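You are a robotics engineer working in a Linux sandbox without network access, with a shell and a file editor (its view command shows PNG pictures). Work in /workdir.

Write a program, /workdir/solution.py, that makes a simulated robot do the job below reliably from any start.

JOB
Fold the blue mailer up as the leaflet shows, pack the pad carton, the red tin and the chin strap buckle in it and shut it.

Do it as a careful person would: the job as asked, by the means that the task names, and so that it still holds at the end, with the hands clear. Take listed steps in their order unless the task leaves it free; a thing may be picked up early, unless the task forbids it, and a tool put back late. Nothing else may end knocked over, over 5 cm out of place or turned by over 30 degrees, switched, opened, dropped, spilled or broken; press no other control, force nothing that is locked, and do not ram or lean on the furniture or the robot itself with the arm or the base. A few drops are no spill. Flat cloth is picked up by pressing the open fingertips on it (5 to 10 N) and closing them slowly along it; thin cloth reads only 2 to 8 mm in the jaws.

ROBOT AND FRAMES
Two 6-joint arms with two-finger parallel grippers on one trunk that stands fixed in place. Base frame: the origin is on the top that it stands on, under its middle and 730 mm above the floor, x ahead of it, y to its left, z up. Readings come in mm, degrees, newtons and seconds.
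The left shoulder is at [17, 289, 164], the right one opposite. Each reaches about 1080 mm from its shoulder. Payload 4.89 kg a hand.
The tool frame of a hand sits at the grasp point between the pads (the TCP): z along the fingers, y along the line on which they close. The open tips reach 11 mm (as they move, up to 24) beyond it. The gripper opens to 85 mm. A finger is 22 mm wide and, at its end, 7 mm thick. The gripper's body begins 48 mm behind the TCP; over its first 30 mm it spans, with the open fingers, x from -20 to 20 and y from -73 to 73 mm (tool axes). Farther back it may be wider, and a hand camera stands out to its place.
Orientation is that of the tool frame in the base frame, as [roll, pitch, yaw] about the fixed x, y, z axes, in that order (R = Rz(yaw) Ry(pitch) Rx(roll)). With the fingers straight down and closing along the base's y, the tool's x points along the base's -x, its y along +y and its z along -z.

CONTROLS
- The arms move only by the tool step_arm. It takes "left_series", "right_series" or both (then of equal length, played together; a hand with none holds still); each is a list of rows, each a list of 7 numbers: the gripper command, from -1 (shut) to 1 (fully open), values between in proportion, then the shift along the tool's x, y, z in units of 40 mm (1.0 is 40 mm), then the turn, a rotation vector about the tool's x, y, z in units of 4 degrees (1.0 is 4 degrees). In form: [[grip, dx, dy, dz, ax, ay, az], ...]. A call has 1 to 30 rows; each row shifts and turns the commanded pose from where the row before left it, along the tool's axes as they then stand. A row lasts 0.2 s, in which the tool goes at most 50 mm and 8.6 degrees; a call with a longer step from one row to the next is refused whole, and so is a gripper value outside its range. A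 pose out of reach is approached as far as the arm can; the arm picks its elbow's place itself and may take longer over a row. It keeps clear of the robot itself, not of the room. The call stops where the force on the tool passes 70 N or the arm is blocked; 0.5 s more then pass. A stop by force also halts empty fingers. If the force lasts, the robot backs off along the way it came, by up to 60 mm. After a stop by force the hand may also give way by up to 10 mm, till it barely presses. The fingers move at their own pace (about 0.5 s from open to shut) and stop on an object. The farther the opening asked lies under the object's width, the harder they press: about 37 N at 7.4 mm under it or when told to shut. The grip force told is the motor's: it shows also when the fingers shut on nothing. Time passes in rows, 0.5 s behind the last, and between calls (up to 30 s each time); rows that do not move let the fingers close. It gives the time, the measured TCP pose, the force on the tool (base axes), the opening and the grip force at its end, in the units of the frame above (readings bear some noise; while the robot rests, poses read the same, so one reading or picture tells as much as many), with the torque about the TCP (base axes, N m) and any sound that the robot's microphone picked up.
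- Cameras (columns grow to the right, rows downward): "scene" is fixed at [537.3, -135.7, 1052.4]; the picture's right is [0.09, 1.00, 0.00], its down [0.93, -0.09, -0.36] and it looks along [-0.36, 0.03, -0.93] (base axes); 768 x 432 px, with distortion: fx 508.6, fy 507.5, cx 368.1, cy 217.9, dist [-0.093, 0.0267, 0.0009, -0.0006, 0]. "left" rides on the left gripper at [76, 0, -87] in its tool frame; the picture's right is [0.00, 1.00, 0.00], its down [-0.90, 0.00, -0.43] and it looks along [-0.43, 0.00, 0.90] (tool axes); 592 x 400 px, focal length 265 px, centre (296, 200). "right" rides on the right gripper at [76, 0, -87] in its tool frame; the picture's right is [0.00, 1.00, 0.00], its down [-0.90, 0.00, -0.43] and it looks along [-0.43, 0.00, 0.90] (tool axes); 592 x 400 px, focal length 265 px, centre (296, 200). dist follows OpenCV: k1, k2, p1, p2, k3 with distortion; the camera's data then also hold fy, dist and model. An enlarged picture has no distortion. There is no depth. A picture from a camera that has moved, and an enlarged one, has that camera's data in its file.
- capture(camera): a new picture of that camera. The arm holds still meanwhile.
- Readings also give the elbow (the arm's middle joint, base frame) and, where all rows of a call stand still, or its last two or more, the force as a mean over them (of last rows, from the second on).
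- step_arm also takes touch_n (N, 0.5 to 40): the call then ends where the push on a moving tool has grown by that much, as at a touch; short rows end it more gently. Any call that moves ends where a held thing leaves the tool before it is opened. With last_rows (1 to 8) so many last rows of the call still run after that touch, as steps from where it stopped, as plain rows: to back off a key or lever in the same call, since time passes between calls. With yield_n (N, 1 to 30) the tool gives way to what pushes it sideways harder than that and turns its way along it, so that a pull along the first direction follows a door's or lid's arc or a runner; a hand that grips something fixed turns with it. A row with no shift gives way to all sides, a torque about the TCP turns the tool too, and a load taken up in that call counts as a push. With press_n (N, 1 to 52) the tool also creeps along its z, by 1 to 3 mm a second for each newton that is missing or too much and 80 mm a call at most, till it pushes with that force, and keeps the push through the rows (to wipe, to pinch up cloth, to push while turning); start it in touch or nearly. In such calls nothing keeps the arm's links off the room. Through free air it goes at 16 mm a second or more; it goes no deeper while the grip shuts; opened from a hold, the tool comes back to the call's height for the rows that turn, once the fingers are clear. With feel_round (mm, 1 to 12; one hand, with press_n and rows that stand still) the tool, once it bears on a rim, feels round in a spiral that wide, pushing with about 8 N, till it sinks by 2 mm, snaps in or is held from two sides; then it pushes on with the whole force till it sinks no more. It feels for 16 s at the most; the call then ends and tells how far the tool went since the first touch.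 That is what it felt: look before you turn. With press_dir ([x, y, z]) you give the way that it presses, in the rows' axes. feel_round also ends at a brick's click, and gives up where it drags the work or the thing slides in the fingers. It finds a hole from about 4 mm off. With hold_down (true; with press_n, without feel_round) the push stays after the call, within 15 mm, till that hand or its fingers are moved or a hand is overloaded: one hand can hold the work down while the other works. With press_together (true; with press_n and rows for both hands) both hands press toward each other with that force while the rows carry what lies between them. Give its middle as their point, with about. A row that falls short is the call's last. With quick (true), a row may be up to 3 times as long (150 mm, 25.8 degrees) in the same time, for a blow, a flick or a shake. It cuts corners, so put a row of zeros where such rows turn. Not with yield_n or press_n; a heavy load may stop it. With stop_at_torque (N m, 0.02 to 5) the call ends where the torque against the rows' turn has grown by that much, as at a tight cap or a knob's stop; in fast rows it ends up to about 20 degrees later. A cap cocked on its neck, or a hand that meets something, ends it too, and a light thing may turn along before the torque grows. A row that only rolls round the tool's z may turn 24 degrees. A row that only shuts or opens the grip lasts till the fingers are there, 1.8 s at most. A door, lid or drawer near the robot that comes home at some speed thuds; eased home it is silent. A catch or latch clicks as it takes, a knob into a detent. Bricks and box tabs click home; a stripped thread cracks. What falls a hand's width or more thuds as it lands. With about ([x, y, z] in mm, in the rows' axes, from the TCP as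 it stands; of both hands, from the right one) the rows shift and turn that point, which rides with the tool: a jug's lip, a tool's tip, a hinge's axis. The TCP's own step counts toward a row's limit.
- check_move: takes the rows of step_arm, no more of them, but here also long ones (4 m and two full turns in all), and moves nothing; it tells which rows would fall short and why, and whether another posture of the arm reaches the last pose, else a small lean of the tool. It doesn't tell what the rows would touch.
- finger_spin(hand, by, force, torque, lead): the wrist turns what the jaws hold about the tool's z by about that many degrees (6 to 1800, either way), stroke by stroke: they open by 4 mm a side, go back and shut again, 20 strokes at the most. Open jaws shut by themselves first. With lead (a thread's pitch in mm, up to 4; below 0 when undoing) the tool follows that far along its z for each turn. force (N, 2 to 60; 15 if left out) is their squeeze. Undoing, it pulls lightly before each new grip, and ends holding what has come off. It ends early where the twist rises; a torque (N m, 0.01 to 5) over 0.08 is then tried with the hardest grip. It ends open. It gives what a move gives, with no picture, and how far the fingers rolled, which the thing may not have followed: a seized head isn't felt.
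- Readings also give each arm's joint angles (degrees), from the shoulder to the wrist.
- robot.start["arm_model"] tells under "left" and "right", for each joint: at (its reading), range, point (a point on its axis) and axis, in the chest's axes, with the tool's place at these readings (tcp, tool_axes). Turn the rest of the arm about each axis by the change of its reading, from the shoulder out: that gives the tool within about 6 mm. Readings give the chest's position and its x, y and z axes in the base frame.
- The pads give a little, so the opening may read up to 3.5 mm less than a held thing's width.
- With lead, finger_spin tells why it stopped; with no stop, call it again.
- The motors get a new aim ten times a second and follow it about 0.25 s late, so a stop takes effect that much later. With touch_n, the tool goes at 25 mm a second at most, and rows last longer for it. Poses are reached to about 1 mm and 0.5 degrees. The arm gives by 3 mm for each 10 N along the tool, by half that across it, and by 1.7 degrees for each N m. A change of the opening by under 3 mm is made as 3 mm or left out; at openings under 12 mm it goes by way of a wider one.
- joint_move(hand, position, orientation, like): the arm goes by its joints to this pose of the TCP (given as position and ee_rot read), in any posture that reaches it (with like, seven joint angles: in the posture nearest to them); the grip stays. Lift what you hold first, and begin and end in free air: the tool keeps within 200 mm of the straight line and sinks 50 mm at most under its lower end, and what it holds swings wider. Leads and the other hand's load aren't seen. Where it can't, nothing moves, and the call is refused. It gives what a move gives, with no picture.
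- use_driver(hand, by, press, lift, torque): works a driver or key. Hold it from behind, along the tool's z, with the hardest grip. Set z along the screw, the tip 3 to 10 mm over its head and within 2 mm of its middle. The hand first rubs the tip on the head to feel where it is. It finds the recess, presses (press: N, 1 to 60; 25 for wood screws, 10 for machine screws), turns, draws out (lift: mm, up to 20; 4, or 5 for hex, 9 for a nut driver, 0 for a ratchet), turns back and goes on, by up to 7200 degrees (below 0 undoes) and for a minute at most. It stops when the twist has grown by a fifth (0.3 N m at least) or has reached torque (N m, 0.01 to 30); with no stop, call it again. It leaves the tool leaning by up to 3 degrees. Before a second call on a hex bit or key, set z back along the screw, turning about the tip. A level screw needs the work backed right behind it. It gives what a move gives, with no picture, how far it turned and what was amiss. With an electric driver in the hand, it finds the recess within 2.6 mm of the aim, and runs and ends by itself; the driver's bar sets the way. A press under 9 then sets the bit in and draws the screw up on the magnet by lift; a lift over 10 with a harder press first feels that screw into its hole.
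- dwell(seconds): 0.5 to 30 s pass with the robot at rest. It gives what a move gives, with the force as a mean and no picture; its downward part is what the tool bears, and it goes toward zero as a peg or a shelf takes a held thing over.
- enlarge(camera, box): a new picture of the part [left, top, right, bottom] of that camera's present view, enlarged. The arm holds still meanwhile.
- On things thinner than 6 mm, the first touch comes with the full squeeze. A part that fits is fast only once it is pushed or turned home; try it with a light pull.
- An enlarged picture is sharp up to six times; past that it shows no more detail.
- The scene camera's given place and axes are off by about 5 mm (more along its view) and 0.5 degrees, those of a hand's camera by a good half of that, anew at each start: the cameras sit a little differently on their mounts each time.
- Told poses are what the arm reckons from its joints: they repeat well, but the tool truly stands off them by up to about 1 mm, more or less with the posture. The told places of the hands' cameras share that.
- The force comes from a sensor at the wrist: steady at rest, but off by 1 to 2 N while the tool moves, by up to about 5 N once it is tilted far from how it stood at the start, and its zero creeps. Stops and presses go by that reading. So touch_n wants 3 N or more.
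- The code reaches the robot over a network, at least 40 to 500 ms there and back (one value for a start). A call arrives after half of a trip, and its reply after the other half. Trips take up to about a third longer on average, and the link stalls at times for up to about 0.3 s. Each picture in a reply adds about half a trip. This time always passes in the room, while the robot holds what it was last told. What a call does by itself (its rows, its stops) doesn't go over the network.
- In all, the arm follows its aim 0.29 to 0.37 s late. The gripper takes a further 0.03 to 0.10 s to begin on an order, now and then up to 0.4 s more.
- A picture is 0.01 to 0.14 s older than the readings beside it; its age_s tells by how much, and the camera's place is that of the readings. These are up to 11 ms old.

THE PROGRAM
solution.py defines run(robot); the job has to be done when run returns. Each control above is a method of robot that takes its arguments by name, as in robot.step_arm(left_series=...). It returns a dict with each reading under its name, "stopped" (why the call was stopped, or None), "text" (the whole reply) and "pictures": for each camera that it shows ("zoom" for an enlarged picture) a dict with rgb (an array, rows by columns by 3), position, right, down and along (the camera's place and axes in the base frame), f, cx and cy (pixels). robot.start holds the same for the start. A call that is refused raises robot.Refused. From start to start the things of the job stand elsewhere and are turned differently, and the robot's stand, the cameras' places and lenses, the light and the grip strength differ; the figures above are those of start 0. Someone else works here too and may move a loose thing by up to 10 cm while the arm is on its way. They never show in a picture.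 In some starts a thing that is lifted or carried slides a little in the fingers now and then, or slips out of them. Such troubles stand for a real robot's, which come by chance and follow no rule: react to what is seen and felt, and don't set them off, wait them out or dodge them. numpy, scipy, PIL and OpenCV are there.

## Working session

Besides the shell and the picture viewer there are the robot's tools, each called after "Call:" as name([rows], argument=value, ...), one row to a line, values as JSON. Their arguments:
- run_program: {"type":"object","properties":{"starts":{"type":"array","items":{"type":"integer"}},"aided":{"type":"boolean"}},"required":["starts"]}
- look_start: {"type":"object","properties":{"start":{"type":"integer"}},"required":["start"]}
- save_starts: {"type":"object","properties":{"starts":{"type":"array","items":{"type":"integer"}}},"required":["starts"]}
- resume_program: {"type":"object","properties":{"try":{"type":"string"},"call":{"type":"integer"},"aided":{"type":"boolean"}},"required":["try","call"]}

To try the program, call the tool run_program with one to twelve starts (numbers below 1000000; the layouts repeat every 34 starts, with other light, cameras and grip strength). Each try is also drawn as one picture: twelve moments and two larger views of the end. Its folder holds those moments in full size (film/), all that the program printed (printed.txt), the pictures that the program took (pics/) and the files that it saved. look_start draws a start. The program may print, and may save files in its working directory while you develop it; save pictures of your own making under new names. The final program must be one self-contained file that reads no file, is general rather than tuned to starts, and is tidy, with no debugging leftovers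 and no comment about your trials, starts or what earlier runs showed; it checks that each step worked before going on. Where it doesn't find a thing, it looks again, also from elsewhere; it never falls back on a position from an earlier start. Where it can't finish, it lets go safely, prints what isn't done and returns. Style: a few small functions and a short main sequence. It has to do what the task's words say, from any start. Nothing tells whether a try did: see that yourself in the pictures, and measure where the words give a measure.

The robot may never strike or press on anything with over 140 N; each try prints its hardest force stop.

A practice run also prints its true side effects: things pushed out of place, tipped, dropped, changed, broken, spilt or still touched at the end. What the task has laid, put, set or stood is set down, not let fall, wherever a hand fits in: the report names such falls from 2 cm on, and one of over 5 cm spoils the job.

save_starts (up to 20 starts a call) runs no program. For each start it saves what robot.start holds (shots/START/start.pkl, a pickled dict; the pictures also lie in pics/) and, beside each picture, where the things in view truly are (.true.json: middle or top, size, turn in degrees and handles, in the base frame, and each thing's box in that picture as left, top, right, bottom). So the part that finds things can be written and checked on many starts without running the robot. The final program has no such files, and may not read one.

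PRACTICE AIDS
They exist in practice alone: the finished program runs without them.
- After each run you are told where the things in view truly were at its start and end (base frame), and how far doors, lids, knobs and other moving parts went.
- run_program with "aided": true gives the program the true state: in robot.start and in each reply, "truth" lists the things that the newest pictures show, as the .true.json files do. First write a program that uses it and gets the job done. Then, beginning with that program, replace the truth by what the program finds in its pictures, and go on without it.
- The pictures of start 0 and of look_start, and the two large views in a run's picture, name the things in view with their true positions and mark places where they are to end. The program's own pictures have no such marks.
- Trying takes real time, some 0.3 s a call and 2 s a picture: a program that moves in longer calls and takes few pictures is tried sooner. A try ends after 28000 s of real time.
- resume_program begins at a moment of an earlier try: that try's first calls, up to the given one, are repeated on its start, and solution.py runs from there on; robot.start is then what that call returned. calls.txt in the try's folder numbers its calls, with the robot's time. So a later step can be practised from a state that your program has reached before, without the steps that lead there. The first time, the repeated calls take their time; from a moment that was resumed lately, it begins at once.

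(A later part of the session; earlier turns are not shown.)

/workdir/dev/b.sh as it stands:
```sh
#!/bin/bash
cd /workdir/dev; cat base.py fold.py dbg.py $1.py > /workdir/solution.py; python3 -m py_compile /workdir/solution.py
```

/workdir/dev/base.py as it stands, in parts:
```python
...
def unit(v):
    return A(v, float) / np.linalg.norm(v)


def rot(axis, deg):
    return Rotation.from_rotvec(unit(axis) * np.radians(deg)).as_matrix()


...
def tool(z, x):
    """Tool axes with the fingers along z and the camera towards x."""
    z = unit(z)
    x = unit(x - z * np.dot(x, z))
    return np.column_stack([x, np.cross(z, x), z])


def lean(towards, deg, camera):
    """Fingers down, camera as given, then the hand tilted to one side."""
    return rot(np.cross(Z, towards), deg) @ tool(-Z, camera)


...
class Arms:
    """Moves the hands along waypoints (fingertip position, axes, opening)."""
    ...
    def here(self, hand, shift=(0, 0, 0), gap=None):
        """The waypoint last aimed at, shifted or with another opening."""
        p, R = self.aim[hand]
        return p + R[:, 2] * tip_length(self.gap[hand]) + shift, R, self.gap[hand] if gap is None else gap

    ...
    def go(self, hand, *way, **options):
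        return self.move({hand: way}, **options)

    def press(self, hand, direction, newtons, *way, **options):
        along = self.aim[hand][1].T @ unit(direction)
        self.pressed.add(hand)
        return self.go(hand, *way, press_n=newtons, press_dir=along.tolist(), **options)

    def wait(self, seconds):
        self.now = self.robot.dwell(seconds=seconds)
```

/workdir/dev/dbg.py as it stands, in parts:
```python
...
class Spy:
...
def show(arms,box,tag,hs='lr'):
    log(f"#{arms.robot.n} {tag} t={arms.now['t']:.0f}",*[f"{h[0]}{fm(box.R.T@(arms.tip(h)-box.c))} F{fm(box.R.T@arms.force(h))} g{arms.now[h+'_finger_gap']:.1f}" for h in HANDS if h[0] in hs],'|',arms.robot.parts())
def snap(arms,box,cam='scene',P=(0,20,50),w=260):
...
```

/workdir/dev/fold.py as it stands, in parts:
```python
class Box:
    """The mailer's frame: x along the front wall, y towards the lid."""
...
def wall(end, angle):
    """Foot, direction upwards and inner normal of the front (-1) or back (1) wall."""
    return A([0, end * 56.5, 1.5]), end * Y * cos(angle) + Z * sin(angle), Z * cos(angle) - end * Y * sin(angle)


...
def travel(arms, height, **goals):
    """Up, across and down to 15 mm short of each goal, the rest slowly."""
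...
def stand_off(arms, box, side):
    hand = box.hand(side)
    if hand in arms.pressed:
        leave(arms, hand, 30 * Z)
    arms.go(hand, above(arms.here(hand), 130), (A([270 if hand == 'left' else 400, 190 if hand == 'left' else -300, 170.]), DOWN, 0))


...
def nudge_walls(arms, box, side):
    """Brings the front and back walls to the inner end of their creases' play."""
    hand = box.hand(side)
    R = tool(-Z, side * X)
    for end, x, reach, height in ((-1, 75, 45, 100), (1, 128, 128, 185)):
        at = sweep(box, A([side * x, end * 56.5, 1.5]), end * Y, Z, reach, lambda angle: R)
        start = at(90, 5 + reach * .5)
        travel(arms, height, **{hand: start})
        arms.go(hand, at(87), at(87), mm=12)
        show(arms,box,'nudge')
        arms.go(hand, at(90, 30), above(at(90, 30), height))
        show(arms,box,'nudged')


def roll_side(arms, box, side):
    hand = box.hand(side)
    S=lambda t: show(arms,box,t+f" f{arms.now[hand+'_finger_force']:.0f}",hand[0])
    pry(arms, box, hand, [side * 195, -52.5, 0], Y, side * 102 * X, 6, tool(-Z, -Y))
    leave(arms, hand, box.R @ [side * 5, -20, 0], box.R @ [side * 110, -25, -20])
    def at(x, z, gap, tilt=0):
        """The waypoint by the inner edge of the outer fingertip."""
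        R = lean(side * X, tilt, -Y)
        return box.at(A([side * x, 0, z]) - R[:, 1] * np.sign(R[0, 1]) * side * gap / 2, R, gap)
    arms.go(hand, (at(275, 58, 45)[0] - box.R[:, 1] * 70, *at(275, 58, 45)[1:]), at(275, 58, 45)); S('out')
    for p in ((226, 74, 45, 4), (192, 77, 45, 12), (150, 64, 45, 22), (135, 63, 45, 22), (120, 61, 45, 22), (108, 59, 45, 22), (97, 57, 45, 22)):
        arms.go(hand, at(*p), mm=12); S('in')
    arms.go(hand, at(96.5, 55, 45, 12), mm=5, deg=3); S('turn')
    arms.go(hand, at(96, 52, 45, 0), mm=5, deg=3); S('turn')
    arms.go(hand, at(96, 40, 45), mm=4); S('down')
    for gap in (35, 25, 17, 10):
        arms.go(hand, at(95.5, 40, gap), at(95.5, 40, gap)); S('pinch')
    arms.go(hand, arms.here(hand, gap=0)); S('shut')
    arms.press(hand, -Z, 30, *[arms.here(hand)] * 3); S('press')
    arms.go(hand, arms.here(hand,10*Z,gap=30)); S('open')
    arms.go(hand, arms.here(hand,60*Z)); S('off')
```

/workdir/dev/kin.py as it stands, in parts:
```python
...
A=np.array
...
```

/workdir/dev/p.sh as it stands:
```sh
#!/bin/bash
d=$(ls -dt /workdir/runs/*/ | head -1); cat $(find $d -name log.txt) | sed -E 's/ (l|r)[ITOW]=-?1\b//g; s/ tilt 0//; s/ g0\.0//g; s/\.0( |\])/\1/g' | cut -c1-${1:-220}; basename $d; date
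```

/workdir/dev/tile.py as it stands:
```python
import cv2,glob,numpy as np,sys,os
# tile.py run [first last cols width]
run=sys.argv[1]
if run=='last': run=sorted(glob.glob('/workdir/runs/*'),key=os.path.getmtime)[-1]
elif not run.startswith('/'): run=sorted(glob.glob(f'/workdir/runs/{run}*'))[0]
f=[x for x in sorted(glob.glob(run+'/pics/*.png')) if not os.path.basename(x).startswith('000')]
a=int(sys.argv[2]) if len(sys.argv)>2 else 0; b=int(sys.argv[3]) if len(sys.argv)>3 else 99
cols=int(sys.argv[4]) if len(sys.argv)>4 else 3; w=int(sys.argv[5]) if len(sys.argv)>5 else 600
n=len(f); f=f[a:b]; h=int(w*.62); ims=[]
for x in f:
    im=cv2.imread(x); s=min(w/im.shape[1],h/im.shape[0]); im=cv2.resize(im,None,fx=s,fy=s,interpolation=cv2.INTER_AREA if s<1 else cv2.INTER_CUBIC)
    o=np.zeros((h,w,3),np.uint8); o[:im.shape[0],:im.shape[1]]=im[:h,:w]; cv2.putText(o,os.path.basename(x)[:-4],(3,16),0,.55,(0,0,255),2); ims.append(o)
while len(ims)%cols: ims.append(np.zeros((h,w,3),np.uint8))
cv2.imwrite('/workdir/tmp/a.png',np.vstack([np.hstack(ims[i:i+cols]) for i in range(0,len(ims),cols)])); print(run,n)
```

```bash
cd /workdir; dev/p.sh | sed -E 's/ r\[[^|]*\|/ |/; s/ rBE=82//; s/ rFE=84//'
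```

```text
#6 edge t=244 l[-194.4 -61.9 -0] F[1.1 -3.4 -1] | M[271 -62 2] -72 B=82 F=84 lFE=84
#7 pry t=246 l[-191.7 -60.7 25.9] F[-1.3 -3.4 -2.9] | M[272 -62 2] -73 B=82 F=84 lFE=84 lI=2 lO=14 lT=3
#8 pry t=248 l[-180.5 -57.1 50.6] F[-1.8 0.2 0.1] | M[272 -62 2] -73 B=82 F=84 lFE=84
#9 pry t=250 l[-164.6 -50.5 71.9] F[-1.5 -0.5 -1.4] | M[272 -62 2] -73 B=82 F=84 lBE=82 lFE=84
#10 pry t=252 l[-143.9 -44 88] F[-0.3 -0.3 -0.4] | M[272 -62 2] -73 B=82 F=84 lBE=82 lFE=84
#11 pry t=253 l[-119.2 -38 98.2] F[-2.2 -1 0.2] | M[272 -62 2] -73 B=82 F=84 lBE=82 lFE=84
#13 out f0 t=257 l[-253.2 0.3 58.7] F[-1 -1.5 -0.1] g44.7 | M[272 -62 2] -73 B=82 F=84
#14 in f0 t=259 l[-203.6 -0.2 75.8] F[-1.2 -1 -0.3] g44.7 | M[272 -62 2] -73 B=82 F=84
#15 in f0 t=260 l[-170.3 0.3 81.4] F[-1.5 -0.8 -0.6] g44.7 | M[272 -62 2] -73 B=82 F=84 lFE=84
#16 in f0 t=262 l[-129.6 0.4 72.8] F[-0.9 -1.2 -0.5] g44.7 | M[272 -62 2] -73 B=82 F=84 lBE=82 lFE=84
#17 in f0 t=263 l[-114.3 0 71.4] F[-1.3 -0.6 0.3] g44.7 | M[272 -62 2] -73 B=82 F=84 lBE=82 lFE=84
#18 in f0 t=264 l[-99.3 -0.1 69] F[-0.7 -0.7 -0.2] g44.7 | M[272 -62 2] -73 B=82 F=84 lBE=82 lFE=84
#19 in f0 t=265 l[-87.4 -0.3 67.4] F[-1 -1.1 0.4] g44.7 | M[272 -62 2] -73 B=82 F=84 lBE=82 lFE=84
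#20 in f0 t=266 l[-75.8 -0.4 65.7] F[-1.2 -1.3 -0.1] g44.7 | M[272 -62 2] -73 B=82 F=84 lBE=82 lFE=84
#21 turn f0 t=268 l[-75 -0.5 59.7] F[-1.1 -0.9 -0.4] g44.7 | M[272 -62 2] -73 B=82 F=84 lBE=82 lFE=84
#22 turn f0 t=269 l[-73.7 -0.2 52.3] F[-0.7 -0.4 -0.5] g44.7 | M[272 -62 2] -73 B=82 F=84 lBE=82 lFE=84
#23 down f0 t=270 l[-73.5 -0 40.2] F[-1 0.2 -0.3] g44.7 | M[272 -62 2] -73 B=82 F=84 lBE=82 lFE=85
#24 pinch f0 t=272 l[-77.9 -0.6 40.2] F[0.2 -0.3 -0.7] g34.8 | M[272 -62 2] -73 B=82 F=84 lBE=82 lFE=85
#25 pinch f0 t=273 l[-83.2 -0.7 39.5] F[-0 -0.1 0.1] g24.9 | M[272 -62 2] -73 B=82 F=84 lBE=82 lFE=85
#26 pinch f0 t=274 l[-87.3 -0.2 39.6] F[-0.3 -0.4 -0.3] g16.8 | M[272 -62 2] -73 B=82 F=84 lBE=82 lFE=85
#27 pinch f0 t=275 l[-90.5 0.3 39.6] F[-0.4 -1 -0.2] g9.6 | M[272 -62 2] -73 B=82 F=84 lBE=82 lFE=85
#28 shut f32 t=276 l[-90.5 0.3 39.7] F[-0.5 -0.8 -0.2] g2.7 | M[272 -62 2] -73 B=82 F=84 lBE=82 lFE=89
#29 press f31 t=278 l[-89.3 2.4 37] F[-1.8 4.7 23] g3.3 | M[272 -62 2] -73 B=81 F=87 lBE=82 lFE=90
#30 open f0 t=278 l[-90.8 0.2 37.6] F[-0.2 -0.2 0.7] g30 | M[272 -62 2] -73 B=81 F=84 lBE=76 lFE=84
#31 off f0 t=280 l[-90.3 -0.1 97.5] F[-0.6 -0.9 -0.4] g30 | M[272 -62 2] -73 B=81 F=84 lBE=76 lFE=84
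#33 snap M[272 -62 2] -73 B=81 F=84 lBE=76 lFE=84
#34 snap M[272 -62 2] -73 B=81 F=84 lBE=76 lFE=84
031_start0
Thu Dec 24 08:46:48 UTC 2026
```

```bash
cd /workdir; cat > dev/e7.py <<'EOF'
def run(robot):
    robot=Spy(robot); arms=Arms(robot); box=Box((271,-62),-72); hand='left'; side=-1
    arms.pressed={'right'}
    S=lambda t: show(arms,box,t+f" f{arms.now[hand+'_finger_force']:.0f}",'l')
    S('start'); snap(arms,box,'left')
    arms.gap[hand]=0
    for n in (12,20,30,40):
        arms.press(hand, -Z, n, *[arms.here(hand,gap=0)] * 6); S('press')
    snap(arms,box,'left')
    arms.go(hand, arms.here(hand,12*Z,gap=45),arms.here(hand,12*Z,gap=45)); S('open')
    arms.go(hand, arms.here(hand,60*Z)); S('off'); snap(arms,box); snap(arms,box,'left')
EOF
dev/b.sh e7
```

```text
(no output)
```

Call:
resume_program(try="028_start0", call=125, aided=true)

```text
start 0: the program ran to its end; ended at 311 s after 13 calls; force stops 0; side effects: spares box is still touched; picture: runs/032_start0/film.png
truly, at the start (base frame, mm): blue mailer middle [175.0, -87.0, 2.0], turned 60.0 degrees; pad carton middle [214.0, -429.0, 9.0], turned 128.0 degrees; blue mailer inside top [171.0, -85.0, 3.0], turned 60.0 degrees; red tin middle [255.0, 253.0, 9.0], turned 139.0 degrees; chin strap buckle middle [161.0, 295.0, 8.0], turned -29.0 degrees; vice screw bar middle [380.0, 428.0, 216.0], turned to -0.0 degrees (shut 0.0, open 200.0); blue mailer right inner wall middle [272.0, 81.0, 2.0], turned to 0.0 degrees (shut 90.0, open 0.0); blue mailer right front ear middle [307.0, -31.0, 2.0], turned to -0.0 degrees (shut 90.0, open 0.0); blue mailer right wall top middle [255.0, 51.0, 2.0], turned to 0.0 degrees (shut 90.0, open 0.0); vice jaw middle [380.0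, 502.0, 240.0], slid to -0.0 (shut 0.0, open 80.0); blue mailer right outer wall middle [237.0, 21.0, 2.0], turned to -0.0 degrees (shut 90.0, open 0.0)
truly, at the end (base frame, mm): blue mailer middle [272.0, -62.0, 2.0], turned -72.0 degrees; pad carton middle [214.0, -429.0, 9.0], turned 128.0 degrees; blue mailer inside top [276.0, -61.0, 3.0], turned -72.0 degrees; red tin middle [255.0, 253.0, 9.0], turned 139.0 degrees; chin strap buckle middle [161.0, 295.0, 8.0], turned -29.0 degrees; blue mailer right front ear middle [266.0, -161.0, 35.0], turned to 84.1 degrees (shut 90.0, open 0.0); blue mailer left inner wall middle [240.0, 37.0, 70.0], turned to 64.6 degrees (shut 90.0, open 0.0); blue mailer right back ear middle [335.0, -140.0, 35.0], turned to 82.2 degrees (shut 90.0, open 0.0); blue mailer right outer wall middle [310.0, -181.0, 2.0], turned to 0.1 degrees (shut 90.0, open 0.0); blue mailer left lid wing middle [309.0, 60.0, 119.0], turned to 0.9 degrees (shut 90.0, open 0.0); blue mailer left wall top middle [231.0, 64.0, 54.0], turned to 40.1 degrees (shut 90.0, open 0.0); blue mailer front wall middle [214.0, -81.0, 32.0], turned to 82.9 degrees (shut 90.0, open 0.0); blue mailer left front ear middle [210.0, 15.0, 35.0], turned to 84.2 degrees (shut 90.0, open 0.0); blue mailer left back ear middle [278.0, 38.0, 35.0], turned to 82.0 degrees (shut 90.0, open 0.0); blue mailer back wall middle [330.0, -43.0, 33.0], turned to 81.6 degrees (shut 90.0, open 0.0); blue mailer left outer wall middle [237.0, 46.0, 26.0], turned to 51.1 degrees (shut 90.0, open 0.0)
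truly, parts that move: vice screw bar turns from 0 (shut) to 200 (open) degrees: -0 at the start, -0 to -0 on the way, -0 at the end; blue mailer right inner wall turns from 90 (shut) to 0 (open) degrees: 0 at the start, 0 to 0 on the way, 0 at the end; blue mailer right front ear turns from 90 (shut) to 0 (open) degrees: -0 at the start, -0 to 84.2 on the way, 84.1 at the end; blue mailer right wall top turns from 90 (shut) to 0 (open) degrees: 0 at the start, 0 to 0 on the way, -0 at the end; vice jaw slides from 0 (shut) to 80 (open) mm: -0 at the start, -0 to -0 on the way, -0 at the end; blue mailer right outer wall turns from 90 (shut) to 0 (open) degrees: -0 at the start, -0 to 0.1 on the way, 0.1 at the end; blue mailer right back ear turns from 90 (shut) to 0 (open) degrees: 82.2 at the start, 82.2 to 82.2 on the way, 82.2 at the end; blue mailer left inner wall turns from 90 (shut) to 0 (open) degrees: 42.9 at the start, 42.9 to 109 on the way, 64.6 at the end
```

```bash
cd /workdir; dev/p.sh | sed -E 's/ r\[[^|]*\|/ |/; s/ rBE=82//; s/ rFE=84//';python3 dev/tile.py last 0 4 2 600
```

```text
#0 start f12 t=297 l[-89.3 0.2 28.5] F[0.9 -0.1 5.9] g35.1 | M[272 -62 2] -72 B=82 F=83 lBE=90 lFE=90 lI=108 lO=90 lT=70
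#1 snap M[272 -62 2] -72 B=82 F=83 lBE=90 lFE=90 lI=108 lO=90 lT=70
#2 press f11 t=299 l[-89.3 0.2 28.4] F[-0.3 0.4 12.6] g35.1 | M[272 -62 2] -72 B=82 F=83 lBE=90 lFE=90 lI=108 lO=90 lT=70
#3 press f12 t=301 l[-89.1 0.3 28.4] F[-2.7 -0.8 21.6] g35.1 | M[272 -62 2] -72 B=82 F=83 lBE=90 lFE=90 lI=108 lO=90 lT=70
#4 press f12 t=303 l[-88.6 0.4 28.3] F[-3.8 -2.1 29.3] g35.1 | M[272 -62 2] -72 B=82 F=83 lBE=91 lFE=90 lI=108 lO=90 lT=69
  STOP 5 stopped in row 3 (left hand): the held thing left the tool; the commanded pose is now the measured one
  STOP 6 stopped in row 4 (left hand): the held thing left the tool; the commanded pose is now the measured one
#7 press f12 t=307 l[-87.8 0.6 28.3] F[-7.3 -3.3 20.1] g35.1 | M[272 -62 2] -72 B=82 F=83 lBE=91 lFE=91 lI=109 lO=91 lT=69
#8 snap M[272 -62 2] -72 B=82 F=83 lBE=91 lFE=91 lI=109 lO=91 lT=69
#9 open f2 t=309 l[-87.4 0.4 34.9] F[-1.4 -1.1 3.2] g49.5 | M[272 -62 2] -72 B=82 F=83 lBE=89 lFE=89 lI=95 lO=89 lT=60
#10 off f0 t=310 l[-88.1 0.2 93.4] F[-0.7 -1 -0.1] g45.3 | M[272 -62 2] -72 B=82 F=83 lBE=82 lFE=84 lI=65 lO=51 lT=40
#12 snap M[272 -62 2] -72 B=82 F=83 lBE=82 lFE=84 lI=65 lO=51 lT=40
#13 snap M[272 -62 2] -72 B=82 F=83 lBE=82 lFE=84 lI=65 lO=51 lT=40
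032_start0
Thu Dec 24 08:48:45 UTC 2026
/workdir/runs/032_start0 5
```

View /workdir/tmp/a.png

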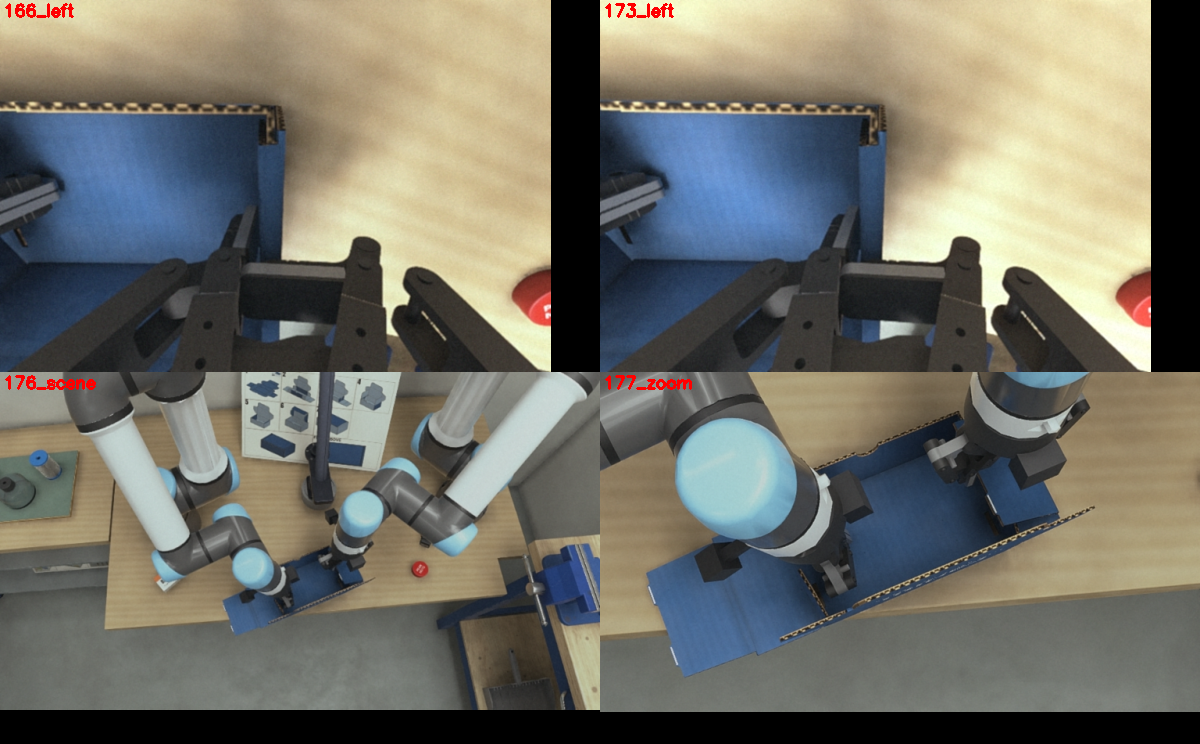

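```bash
cd /workdir; python3 - <<'EOF'
s=open('dev/fold.py').read()
a=s.index('def roll_side')
s=s[:a]+'''def tilt_side(arms, box, side):
    """Takes the front wall and tips the box over, so that the table creases an outer side wall."""
    hand = box.hand(-side)
    foot, up, inward = wall(-1, 86)
    axis = unit(up - side * X * .45)
    point, R, hinge = foot - side * 28 * X + 34 * up, tool(-axis, -side * X), A([side * 93.3, 0, 1.5])
    travel(arms, 100, **{hand: box.at(point + 50 * axis, R, 40)})
    arms.go(hand, box.at(point, R, 40), mm=20)
    arms.go(hand, box.at(point, R, 0), box.at(point, R, 0))
    show(arms,box,'gripped')
    def at(angle):
        turn = rot(Y, side * angle)
        return box.at(hinge + turn @ (point - hinge) + [-side * angle, 0, min(angle / 3, 3)], turn @ R)
    for a in (20,40,62):
        arms.go(hand, *[at(b) for b in np.linspace(a-15,a,4)], mm=15, deg=5); show(arms,box,'tilt')
    arms.wait(4); snap(arms,box)
    arms.go(hand, *[at(a) for a in (55, 45, 35, 25, 15, 9, 5, 2, 0)], mm=15, deg=5); show(arms,box,'level')
    arms.press(hand, -Z, 25, *[arms.here(hand)] * 5, hold_down=True); show(arms,box,'held')


def roll_side(arms, box, side):
    hand = box.hand(side)
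    S=lambda t: show(arms,box,t+f" f{arms.now[hand+'_finger_force']:.0f}",hand[0])
    def shut(x, z, tilt):
        R = lean(side * X, tilt, -side * X)
        return box.at(A([side * x, 0, z]) - R[:, 0] * 11, R)
    travel(arms, 130, **{hand: shut(228, 35, 8)})
    for p in ((205, 40, 14), (175, 66, 14), (140, 80, 14), (110, 82, 14), (92, 80, 14), (80, 79, 14), (60, 78, 14), (45, 70, 14)):
        arms.go(hand, shut(*p), mm=12); S('raise')
    arms.go(hand, shut(100, 100, 8), shut(180, 100, 0))
    def at(x, z, gap, tilt=0):
        """The waypoint by the inner edge of the outer fingertip."""
        R = lean(side * X, tilt, -Y)
        return box.at(A([side * x, 0, z]) - R[:, 1] * np.sign(R[0, 1]) * side * gap / 2, R, gap)
    arms.go(hand, at(230, 80, 45)); S('out')
    for p in ((192, 72, 45, 12), (150, 58, 45, 22), (125, 55, 45, 22), (108, 55, 45, 22), (97, 55, 45, 22)):
        arms.go(hand, at(*p), mm=12); S('in')
    arms.go(hand, at(96.5, 54, 45, 12), mm=5, deg=3); S('turn')
    arms.go(hand, at(96, 52, 45, 0), mm=5, deg=3); S('turn')
    arms.go(hand, at(96, 40, 45), mm=4); S('down')
    for gap in (35, 25, 17, 10):
        arms.go(hand, at(95.5, 40, gap), at(95.5, 40, gap)); S('pinch')
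    arms.go(hand, arms.here(hand, gap=0)); S('shut')
    arms.go(hand, arms.here(hand,gap=30)); S('open')
    arms.go(hand, arms.here(hand,60*Z)); S('off')
'''
s=s.replace("for end, x, reach, height in ((-1, 75, 45, 100), (1, 128, 128, 185)):","for end, x, reach, height in ((1, 128, 128, 185),):")
open('dev/fold.py','w').write(s)
EOF
cat > dev/e7.py <<'EOF'
def run(robot):
    robot=Spy(robot); arms=Arms(robot); box=Box((270,-62),-72)
    arms.pressed={'right'}
    stand_off(arms,box,-1)
    tilt_side(arms,box,-1)
    nudge_walls(arms,box,-1)
    roll_side(arms,box,-1)
    snap(arms,box); snap(arms,box,'left')
EOF
dev/b.sh e7;  NOTF=1 python3 dev/dry.py 0
```

```text
start 0 t 78 calls 46
   left self (2, 1) 34 run:437>roll_side:365
```

```bash
cd /workdir && cat dev/base.py && cat dev/fold.py
```

```text
import re

import numpy as np
import cv2
from scipy.spatial.transform import Rotation

A = np.array
X, Y, Z = np.eye(3)
HANDS = ('left', 'right')
DOWN = np.diag([-1., 1., -1.])


class Failed(Exception):
    """A step did not work."""


def unit(v):
    return A(v, float) / np.linalg.norm(v)


def rot(axis, deg):
    return Rotation.from_rotvec(unit(axis) * np.radians(deg)).as_matrix()


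def cos(deg):
    return np.cos(np.radians(deg))


def sin(deg):
    return np.sin(np.radians(deg))


def tool(z, x):
    """Tool axes with the fingers along z and the camera towards x."""
    z = unit(z)
    x = unit(x - z * np.dot(x, z))
    return np.column_stack([x, np.cross(z, x), z])


def lean(towards, deg, camera):
    """Fingers down, camera as given, then the hand tilted to one side."""
    return rot(np.cross(Z, towards), deg) @ tool(-Z, camera)


def tip_length(gap):
    """How far the fingertips reach beyond the TCP at this opening."""
    return np.sqrt(57.5 ** 2 - (gap / 2 - 5.7) ** 2) - 33


def other(hand):
    return HANDS[hand == 'left']


def split(hand, R):
    """Tilt vector and spin of the tool, the spin within the wrist's range."""
    axis = np.cross(-Z, R[:, 2])
    tilt = axis / max(np.linalg.norm(axis), 1e-9) * np.arccos(np.clip(-R[2, 2], -1, 1))
    x = Rotation.from_rotvec(-tilt).apply(R[:, 0])
    middle = np.radians(-40 if hand == 'left' else 40)
    spin = (np.arctan2(-x[1], -x[0]) - middle + np.pi) % (2 * np.pi) - np.pi + middle
    return A([tilt[0], tilt[1], spin])


def join(angles):
    return (Rotation.from_rotvec([*angles[:2], 0]) * Rotation.from_rotvec([0, 0, angles[2]])).as_matrix() @ DOWN


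class Arms:
    """Moves the hands along waypoints (fingertip position, axes, opening)."""

    def __init__(self, robot):
        self.robot = robot
        self.now = robot.start
        self.gap = {h: float(np.clip(self.now[h + '_finger_gap'], 0, 85)) for h in HANDS}
        self.aim = {h: self.tcp(h) for h in HANDS}
        self.pressed = set()

    def tcp(self, hand):
        R = Rotation.from_euler('xyz', self.now[hand + '_ee_rot'], degrees=True).as_matrix()
        return A(self.now[hand + '_position'], float), R

    def tip(self, hand):
        p, R = self.tcp(hand)
        return p + R[:, 2] * tip_length(self.now[hand + '_finger_gap'])

    def force(self, hand):
        return A(self.now[hand + '_contact_force'], float)

    def here(self, hand, shift=(0, 0, 0), gap=None):
        """The waypoint last aimed at, shifted or with another opening."""
        p, R = self.aim[hand]
        return p + R[:, 2] * tip_length(self.gap[hand]) + shift, R, self.gap[hand] if gap is None else gap

    def path(self, hand, way, mm, deg):
        """The waypoints cut into steps, as TCP poses with their openings."""
        p, R = self.aim[hand]
        steps = []
        for tip, R1, gap in way:
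            tip0, a0, a1 = p + R[:, 2] * tip_length(gap), split(hand, R), split(hand, R1)
            turn = np.degrees(np.linalg.norm(a1 - a0))
            n = int(max(np.linalg.norm(tip - tip0) / mm, turn / deg) - 1e-3) + 1
            for t in np.arange(1, n + 1) / n:
                R = join(a0 + (a1 - a0) * t)
                p = tip0 + (tip - tip0) * t - R[:, 2] * tip_length(gap)
                steps.append((p, R, gap))
        return steps

    def rows(self, hand, steps):
        rows = []
        for q, Q, gap in steps:
            p, R = self.aim[hand]
            turn = Rotation.from_matrix(R.T @ Q).as_rotvec(degrees=True)
            rows.append([float(v) for v in (gap / 42.5 - 1, *R.T @ (q - p) / 40, *turn / 4)])
            self.aim[hand], self.gap[hand] = (q, Q), gap
        return rows

    def sync(self, *hands):
        self.aim.update({h: self.tcp(h) for h in hands})

    def move(self, ways, mm=45, deg=7.5, **options):
        """Plays the ways of one or both hands; a stop that was not asked for fails."""
        paths = {h: self.path(h, way, mm, deg) for h, way in ways.items()}
        n = max(map(len, paths.values()))
        for i in range(0, n, 30):
            series = {h + '_series': self.rows(h, (path + path[-1:] * n)[i:min(i + 30, n)]) for h, path in paths.items()}
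            self.now = self.robot.step_arm(**series, **options)
            stopped = self.now['stopped'] or ('out of reach' in self.now['text'] and 'a pose is out of reach')
            if stopped or 'press_n' in options:
                self.sync(*ways)
            if stopped and 'left the tool' in stopped:
                row = i + int(re.search(r'row (\d+)', stopped).group(1)) - 1
                rest = {h: [(p + R[:, 2] * tip_length(gap), R, gap) for p, R, gap in path[row:] or path[-1:]]
                        for h, path in paths.items()}
                return self.move(rest, mm, deg, **options)
            if stopped and 'as was asked' in stopped:
                return True
            if stopped:
                raise Failed(stopped)
        return False

    def go(self, hand, *way, **options):
        return self.move({hand: way}, **options)

    def press(self, hand, direction, newtons, *way, **options):
        along = self.aim[hand][1].T @ unit(direction)
        self.pressed.add(hand)
        return self.go(hand, *way, press_n=newtons, press_dir=along.tolist(), **options)

    def wait(self, seconds):
        self.now = self.robot.dwell(seconds=seconds)


class Box:
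    """The mailer's frame: x along the front wall, y towards the lid."""

    def __init__(self, centre, yaw):
        self.place(centre, yaw)

    def place(self, centre, yaw):
        self.c, self.yaw, self.R = A([centre[0], centre[1], 0.]), yaw, rot(Z, yaw)

    def at(self, tip, R, gap=0):
        return self.c + self.R @ A(tip, float), self.R @ R, gap

    def hand(self, side):
        return HANDS[int(side * self.R[1, 0] < 0)]


def wall(end, angle):
    """Foot, direction upwards and inner normal of the front (-1) or back (1) wall."""
    return A([0, end * 56.5, 1.5]), end * Y * cos(angle) + Z * sin(angle), Z * cos(angle) - end * Y * sin(angle)


def against(point, push, R):
    """The place of shut fingertips that push on a point of a panel."""
    return point - push * (np.abs(push @ R[:, :2]) @ [11, 7.5]), R


def above(point, height):
    return A([point[0][0], point[0][1], height]), *point[1:]


def leave(arms, hand, *shifts):
    """Takes a pressing hand off its work, into free air."""
    arms.go(hand, *[arms.here(hand, shift) for shift in shifts], mm=20)
    arms.sync(hand)
    arms.pressed.discard(hand)


def travel(arms, height, **goals):
    """Up, across and down to 15 mm short of each goal, the rest slowly."""
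    for hand in arms.pressed & set(goals):
        leave(arms, hand, 30 * Z)
    ways = {h: [above(arms.here(h), max(height, arms.here(h)[0][2])), above(goal, max(height, goal[0][2])), above(goal, goal[0][2] + 15)]
            for h, goal in goals.items()}
    arms.move(ways)
    arms.sync(*goals)
    arms.move({h: [goal] for h, goal in goals.items()}, mm=6)


def hold(arms, box, hand, x, y, R, height=100, newtons=35):
    travel(arms, height, **{hand: box.at([x, y, 8], R)})
    arms.press(hand, -Z, newtons, *[arms.here(hand)] * 5, hold_down=True)


def hold_side(arms, box, side):
    hold(arms, box, box.hand(side), side * 190, 0, lean(side * X + 1.5 * Y, 24 if side > 0 else 20, side * X), newtons=45)


def hold_base(arms, box, side):
    hold(arms, box, box.hand(side), side * 45, -8, lean(side * X, 15, side * X), newtons=46)


def stand_off(arms, box, side):
    hand = box.hand(side)
    if hand in arms.pressed:
        leave(arms, hand, 30 * Z)
    arms.go(hand, above(arms.here(hand), 130), (A([270 if hand == 'left' else 400, 190 if hand == 'left' else -300, 170.]), DOWN, 0))


def pry(arms, box, hand, point, push, arm, newtons, R):
    """Lifts a flat panel by a fingertip pushed against its cut edge; arm leads from the crease to it."""
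    start = A(point) - push * 11
    travel(arms, 100, **{hand: box.at(start - push * 8 + 3.5 * Z, R)})
    arms.go(hand, arms.here(hand, -7 * Z), mm=.7, touch_n=4)
    arms.go(hand, arms.here(hand, .4 * Z), arms.here(hand, .4 * Z + box.R @ push * 4), mm=4)
    arms.press(hand, box.R @ push, newtons, *[arms.here(hand)] * 7)
    show(arms,box,'edge')
    turn = lambda a: box.R @ rot(np.cross(arm, Z), a)
    for a in range(0, 75, 15):
        way = [arms.here(hand, (turn(b) - turn(a)) @ arm) for b in range(a + 3, a + 16, 3)]
        arms.press(hand, turn(a + 5) @ push, newtons, *way)
        show(arms,box,'pry')


def sweep(box, hinge, flat, up, reach, R):
    """The fingertips' waypoint on a panel's outer face, by its angle and a distance from it."""
    def at(angle, off=0):
        out, push = flat * cos(angle) + up * sin(angle), up * cos(angle) - flat * sin(angle)
        return box.at(*against(hinge + reach * out - (1.5 + off) * push, push, R(angle)))
    return at


def overfold(arms, box, hand, at, first, top, last):
    """Folds a panel well past its place, so that it springs back to it."""
    arms.go(hand, *[at(a) for a in np.linspace(first, top, int((top - first) / 8))], mm=15)
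    arms.wait(5)
    show(arms,box,'top')
    arms.go(hand, *[at(a) for a in np.linspace(top, last, int((top - last) / 10))], mm=15)
    show(arms,box,'back')


def raise_front(arms, box, side):
    hand = box.hand(side)
    hold(arms, box, other(hand), -side * 35, 15, lean(.4 * Y - side * X, 18, -side * X), newtons=48)
    pry(arms, box, hand, [side * 27, -119, 0], Y, -62.5 * Y, 14, tool(-Z, Y))
    leave(arms, hand, box.R @ [0, -20, 8], box.R @ [0, -55, -5])
    hold(arms, box, other(hand), -side * 65, 38, lean(.3 * Y - side * X, 15, -side * X), height=30)
    R = tool(-wall(-1, 55)[1], Y)
    at = sweep(box, A([side * 40, -56.5, 1.5]), -Y, Z, 48, lambda angle: R)
    arms.go(hand, box.at([side * 40, -135, 20], R))
    overfold(arms, box, hand, at, 40, 151, 65)
    arms.go(hand, box.at([side * 40, -115, 60], R))


def slide(arms, box, hand, centre, to):
    side = 1 if hand == box.hand(1) else -1
    foot, up, inward = wall(-1, 85)
    grasp = lambda r, gap: box.at(foot + side * 30 * X + r * up, tool(-up, side * X), gap)
    travel(arms, 110, **{hand: grasp(85, 40)})
    arms.go(hand, grasp(30, 40), mm=20)
    arms.go(hand, grasp(30, 0), grasp(30, 0), grasp(30, 0))
    show(arms,box,'gripped')
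    way = [grasp(30, 0)]
    yaws = np.linspace(box.yaw, to, 2 + int(abs(to - box.yaw) / 20))
    for yaw in yaws:
        box.place(centre, yaw)
        way.append(grasp(30, 0))
    arms.go(hand, *way, mm=25, deg=6)
    show(arms,box,'turned')
    arms.go(hand, grasp(30, 30), grasp(30, 30), grasp(30, 30), grasp(110, 30))


def raise_back(arms, box):
    hand = box.hand(1)
    def at(angle, x, back=0):
        foot, up, inward = wall(1, angle)
        R = tool(-wall(1, min(angle - 47, 50))[1] - .55 * X, X)
        reach = np.interp(angle, [0, 50], [62, 45])
        return box.at(*against(foot + x * X + reach * up - (1.5 + back) * inward, inward, R))
    arms.go(hand, above(arms.here(hand), 130), box.at([220, 120, 130], tool(-Z, X)))
    hold(arms, box, other(hand), -50, -22, lean(-X, 15, -X))
    arms.go(hand, box.at([260, 170, -20], tool(-wall(1, -10)[1] - .55 * X, X)), at(0, 200, 45), at(0, 40, 45), at(0, 40, 15))
    show(arms,box,'under')
    arms.go(hand, *[at(a, 40 - a / 2.5) for a in range(0, 91, 15)], mm=10)
    arms.wait(2)
    show(arms,box,'back 90')
    arms.go(hand, *[at(a, 5) for a in (70, 50, 30)], at(30, -40), mm=12)
    show(arms,box,'back off')
    hold_side(arms, box, -1)
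    overfold(arms, box, hand, lambda a: at(a, -40), 45, 152, 65)
    arms.go(hand, at(65, -40, 40), at(90, 220, 70))
    show(arms,box,'back off')


def fold_ears(arms, box, side):
    hand = box.hand(side)
    hold_base(arms, box, -side)
    for end in (-1, 1):
        foot, up, inward = wall(end, 85)
        def R(angle):
            out = side * X if end < 0 else rot(-side * Z, np.clip(angle, 0, 90)) @ X * side
            return tool(-Z - side * X * .18 - out * (0 if end < 0 else np.interp(angle, [15, 80], [.45, .2])), out)
        at = sweep(box, foot + side * 90 * X + 36 * up, side * X, inward, 38, R)
        clear = lambda point, mm: (point[0] - point[1][:, 2] * mm, *point[1:])
        travel(arms, 100, **{hand: clear(at(-15, 12), 60)})
        arms.go(hand, at(-15, 12))
        overfold(arms, box, hand, at, -15, 152, 70)
        arms.go(hand, clear(at(70), 60))
        show(arms,box,'ear off')


def nudge_walls(arms, box, side):
    """Brings the front and back walls to the inner end of their creases' play."""
    hand = box.hand(side)
    R = tool(-Z, side * X)
    for end, x, reach, height in ((1, 128, 128, 185),):
        at = sweep(box, A([side * x, end * 56.5, 1.5]), end * Y, Z, reach, lambda angle: R)
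        start = at(90, 5 + reach * .5)
        travel(arms, height, **{hand: start})
        arms.go(hand, at(87), at(87), mm=12)
        show(arms,box,'nudge')
        arms.go(hand, at(90, 30), above(at(90, 30), height))
        show(arms,box,'nudged')


def tilt_side(arms, box, side):
    """Takes the front wall and tips the box over, so that the table creases an outer side wall."""
    hand = box.hand(-side)
    foot, up, inward = wall(-1, 86)
    axis = unit(up - side * X * .45)
    point, R, hinge = foot - side * 28 * X + 34 * up, tool(-axis, -side * X), A([side * 93.3, 0, 1.5])
    travel(arms, 100, **{hand: box.at(point + 50 * axis, R, 40)})
    arms.go(hand, box.at(point, R, 40), mm=20)
    arms.go(hand, box.at(point, R, 0), box.at(point, R, 0))
    show(arms,box,'gripped')
    def at(angle):
        turn = rot(Y, side * angle)
        return box.at(hinge + turn @ (point - hinge) + [-side * angle, 0, min(angle / 3, 3)], turn @ R)
    for a in (20,40,62):
        arms.go(hand, *[at(b) for b in np.linspace(a-15,a,4)], mm=15, deg=5); show(arms,box,'tilt')
    arms.wait(4); snap(arms,box)
    arms.go(hand, *[at(a) for a in (55, 45, 35, 25, 15, 9, 5, 2, 0)], mm=15, deg=5); show(arms,box,'level')
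    arms.press(hand, -Z, 25, *[arms.here(hand)] * 5, hold_down=True); show(arms,box,'held')


def roll_side(arms, box, side):
    hand = box.hand(side)
    S=lambda t: show(arms,box,t+f" f{arms.now[hand+'_finger_force']:.0f}",hand[0])
    def shut(x, z, tilt):
        R = lean(side * X, tilt, -side * X)
        return box.at(A([side * x, 0, z]) - R[:, 0] * 11, R)
    travel(arms, 130, **{hand: shut(228, 35, 8)})
    for p in ((205, 40, 14), (175, 66, 14), (140, 80, 14), (110, 82, 14), (92, 80, 14), (80, 79, 14), (60, 78, 14), (45, 70, 14)):
        arms.go(hand, shut(*p), mm=12); S('raise')
    arms.go(hand, shut(100, 100, 8), shut(180, 100, 0))
    def at(x, z, gap, tilt=0):
        """The waypoint by the inner edge of the outer fingertip."""
        R = lean(side * X, tilt, -Y)
        return box.at(A([side * x, 0, z]) - R[:, 1] * np.sign(R[0, 1]) * side * gap / 2, R, gap)
    arms.go(hand, at(230, 80, 45)); S('out')
    for p in ((192, 72, 45, 12), (150, 58, 45, 22), (125, 55, 45, 22), (108, 55, 45, 22), (97, 55, 45, 22)):
        arms.go(hand, at(*p), mm=12); S('in')
    arms.go(hand, at(96.5, 54, 45, 12), mm=5, deg=3); S('turn')
    arms.go(hand, at(96, 52, 45, 0), mm=5, deg=3); S('turn')
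    arms.go(hand, at(96, 40, 45), mm=4); S('down')
    for gap in (35, 25, 17, 10):
        arms.go(hand, at(95.5, 40, gap), at(95.5, 40, gap)); S('pinch')
    arms.go(hand, arms.here(hand, gap=0)); S('shut')
    arms.go(hand, arms.here(hand,gap=30)); S('open')
    arms.go(hand, arms.here(hand,60*Z)); S('off')
```

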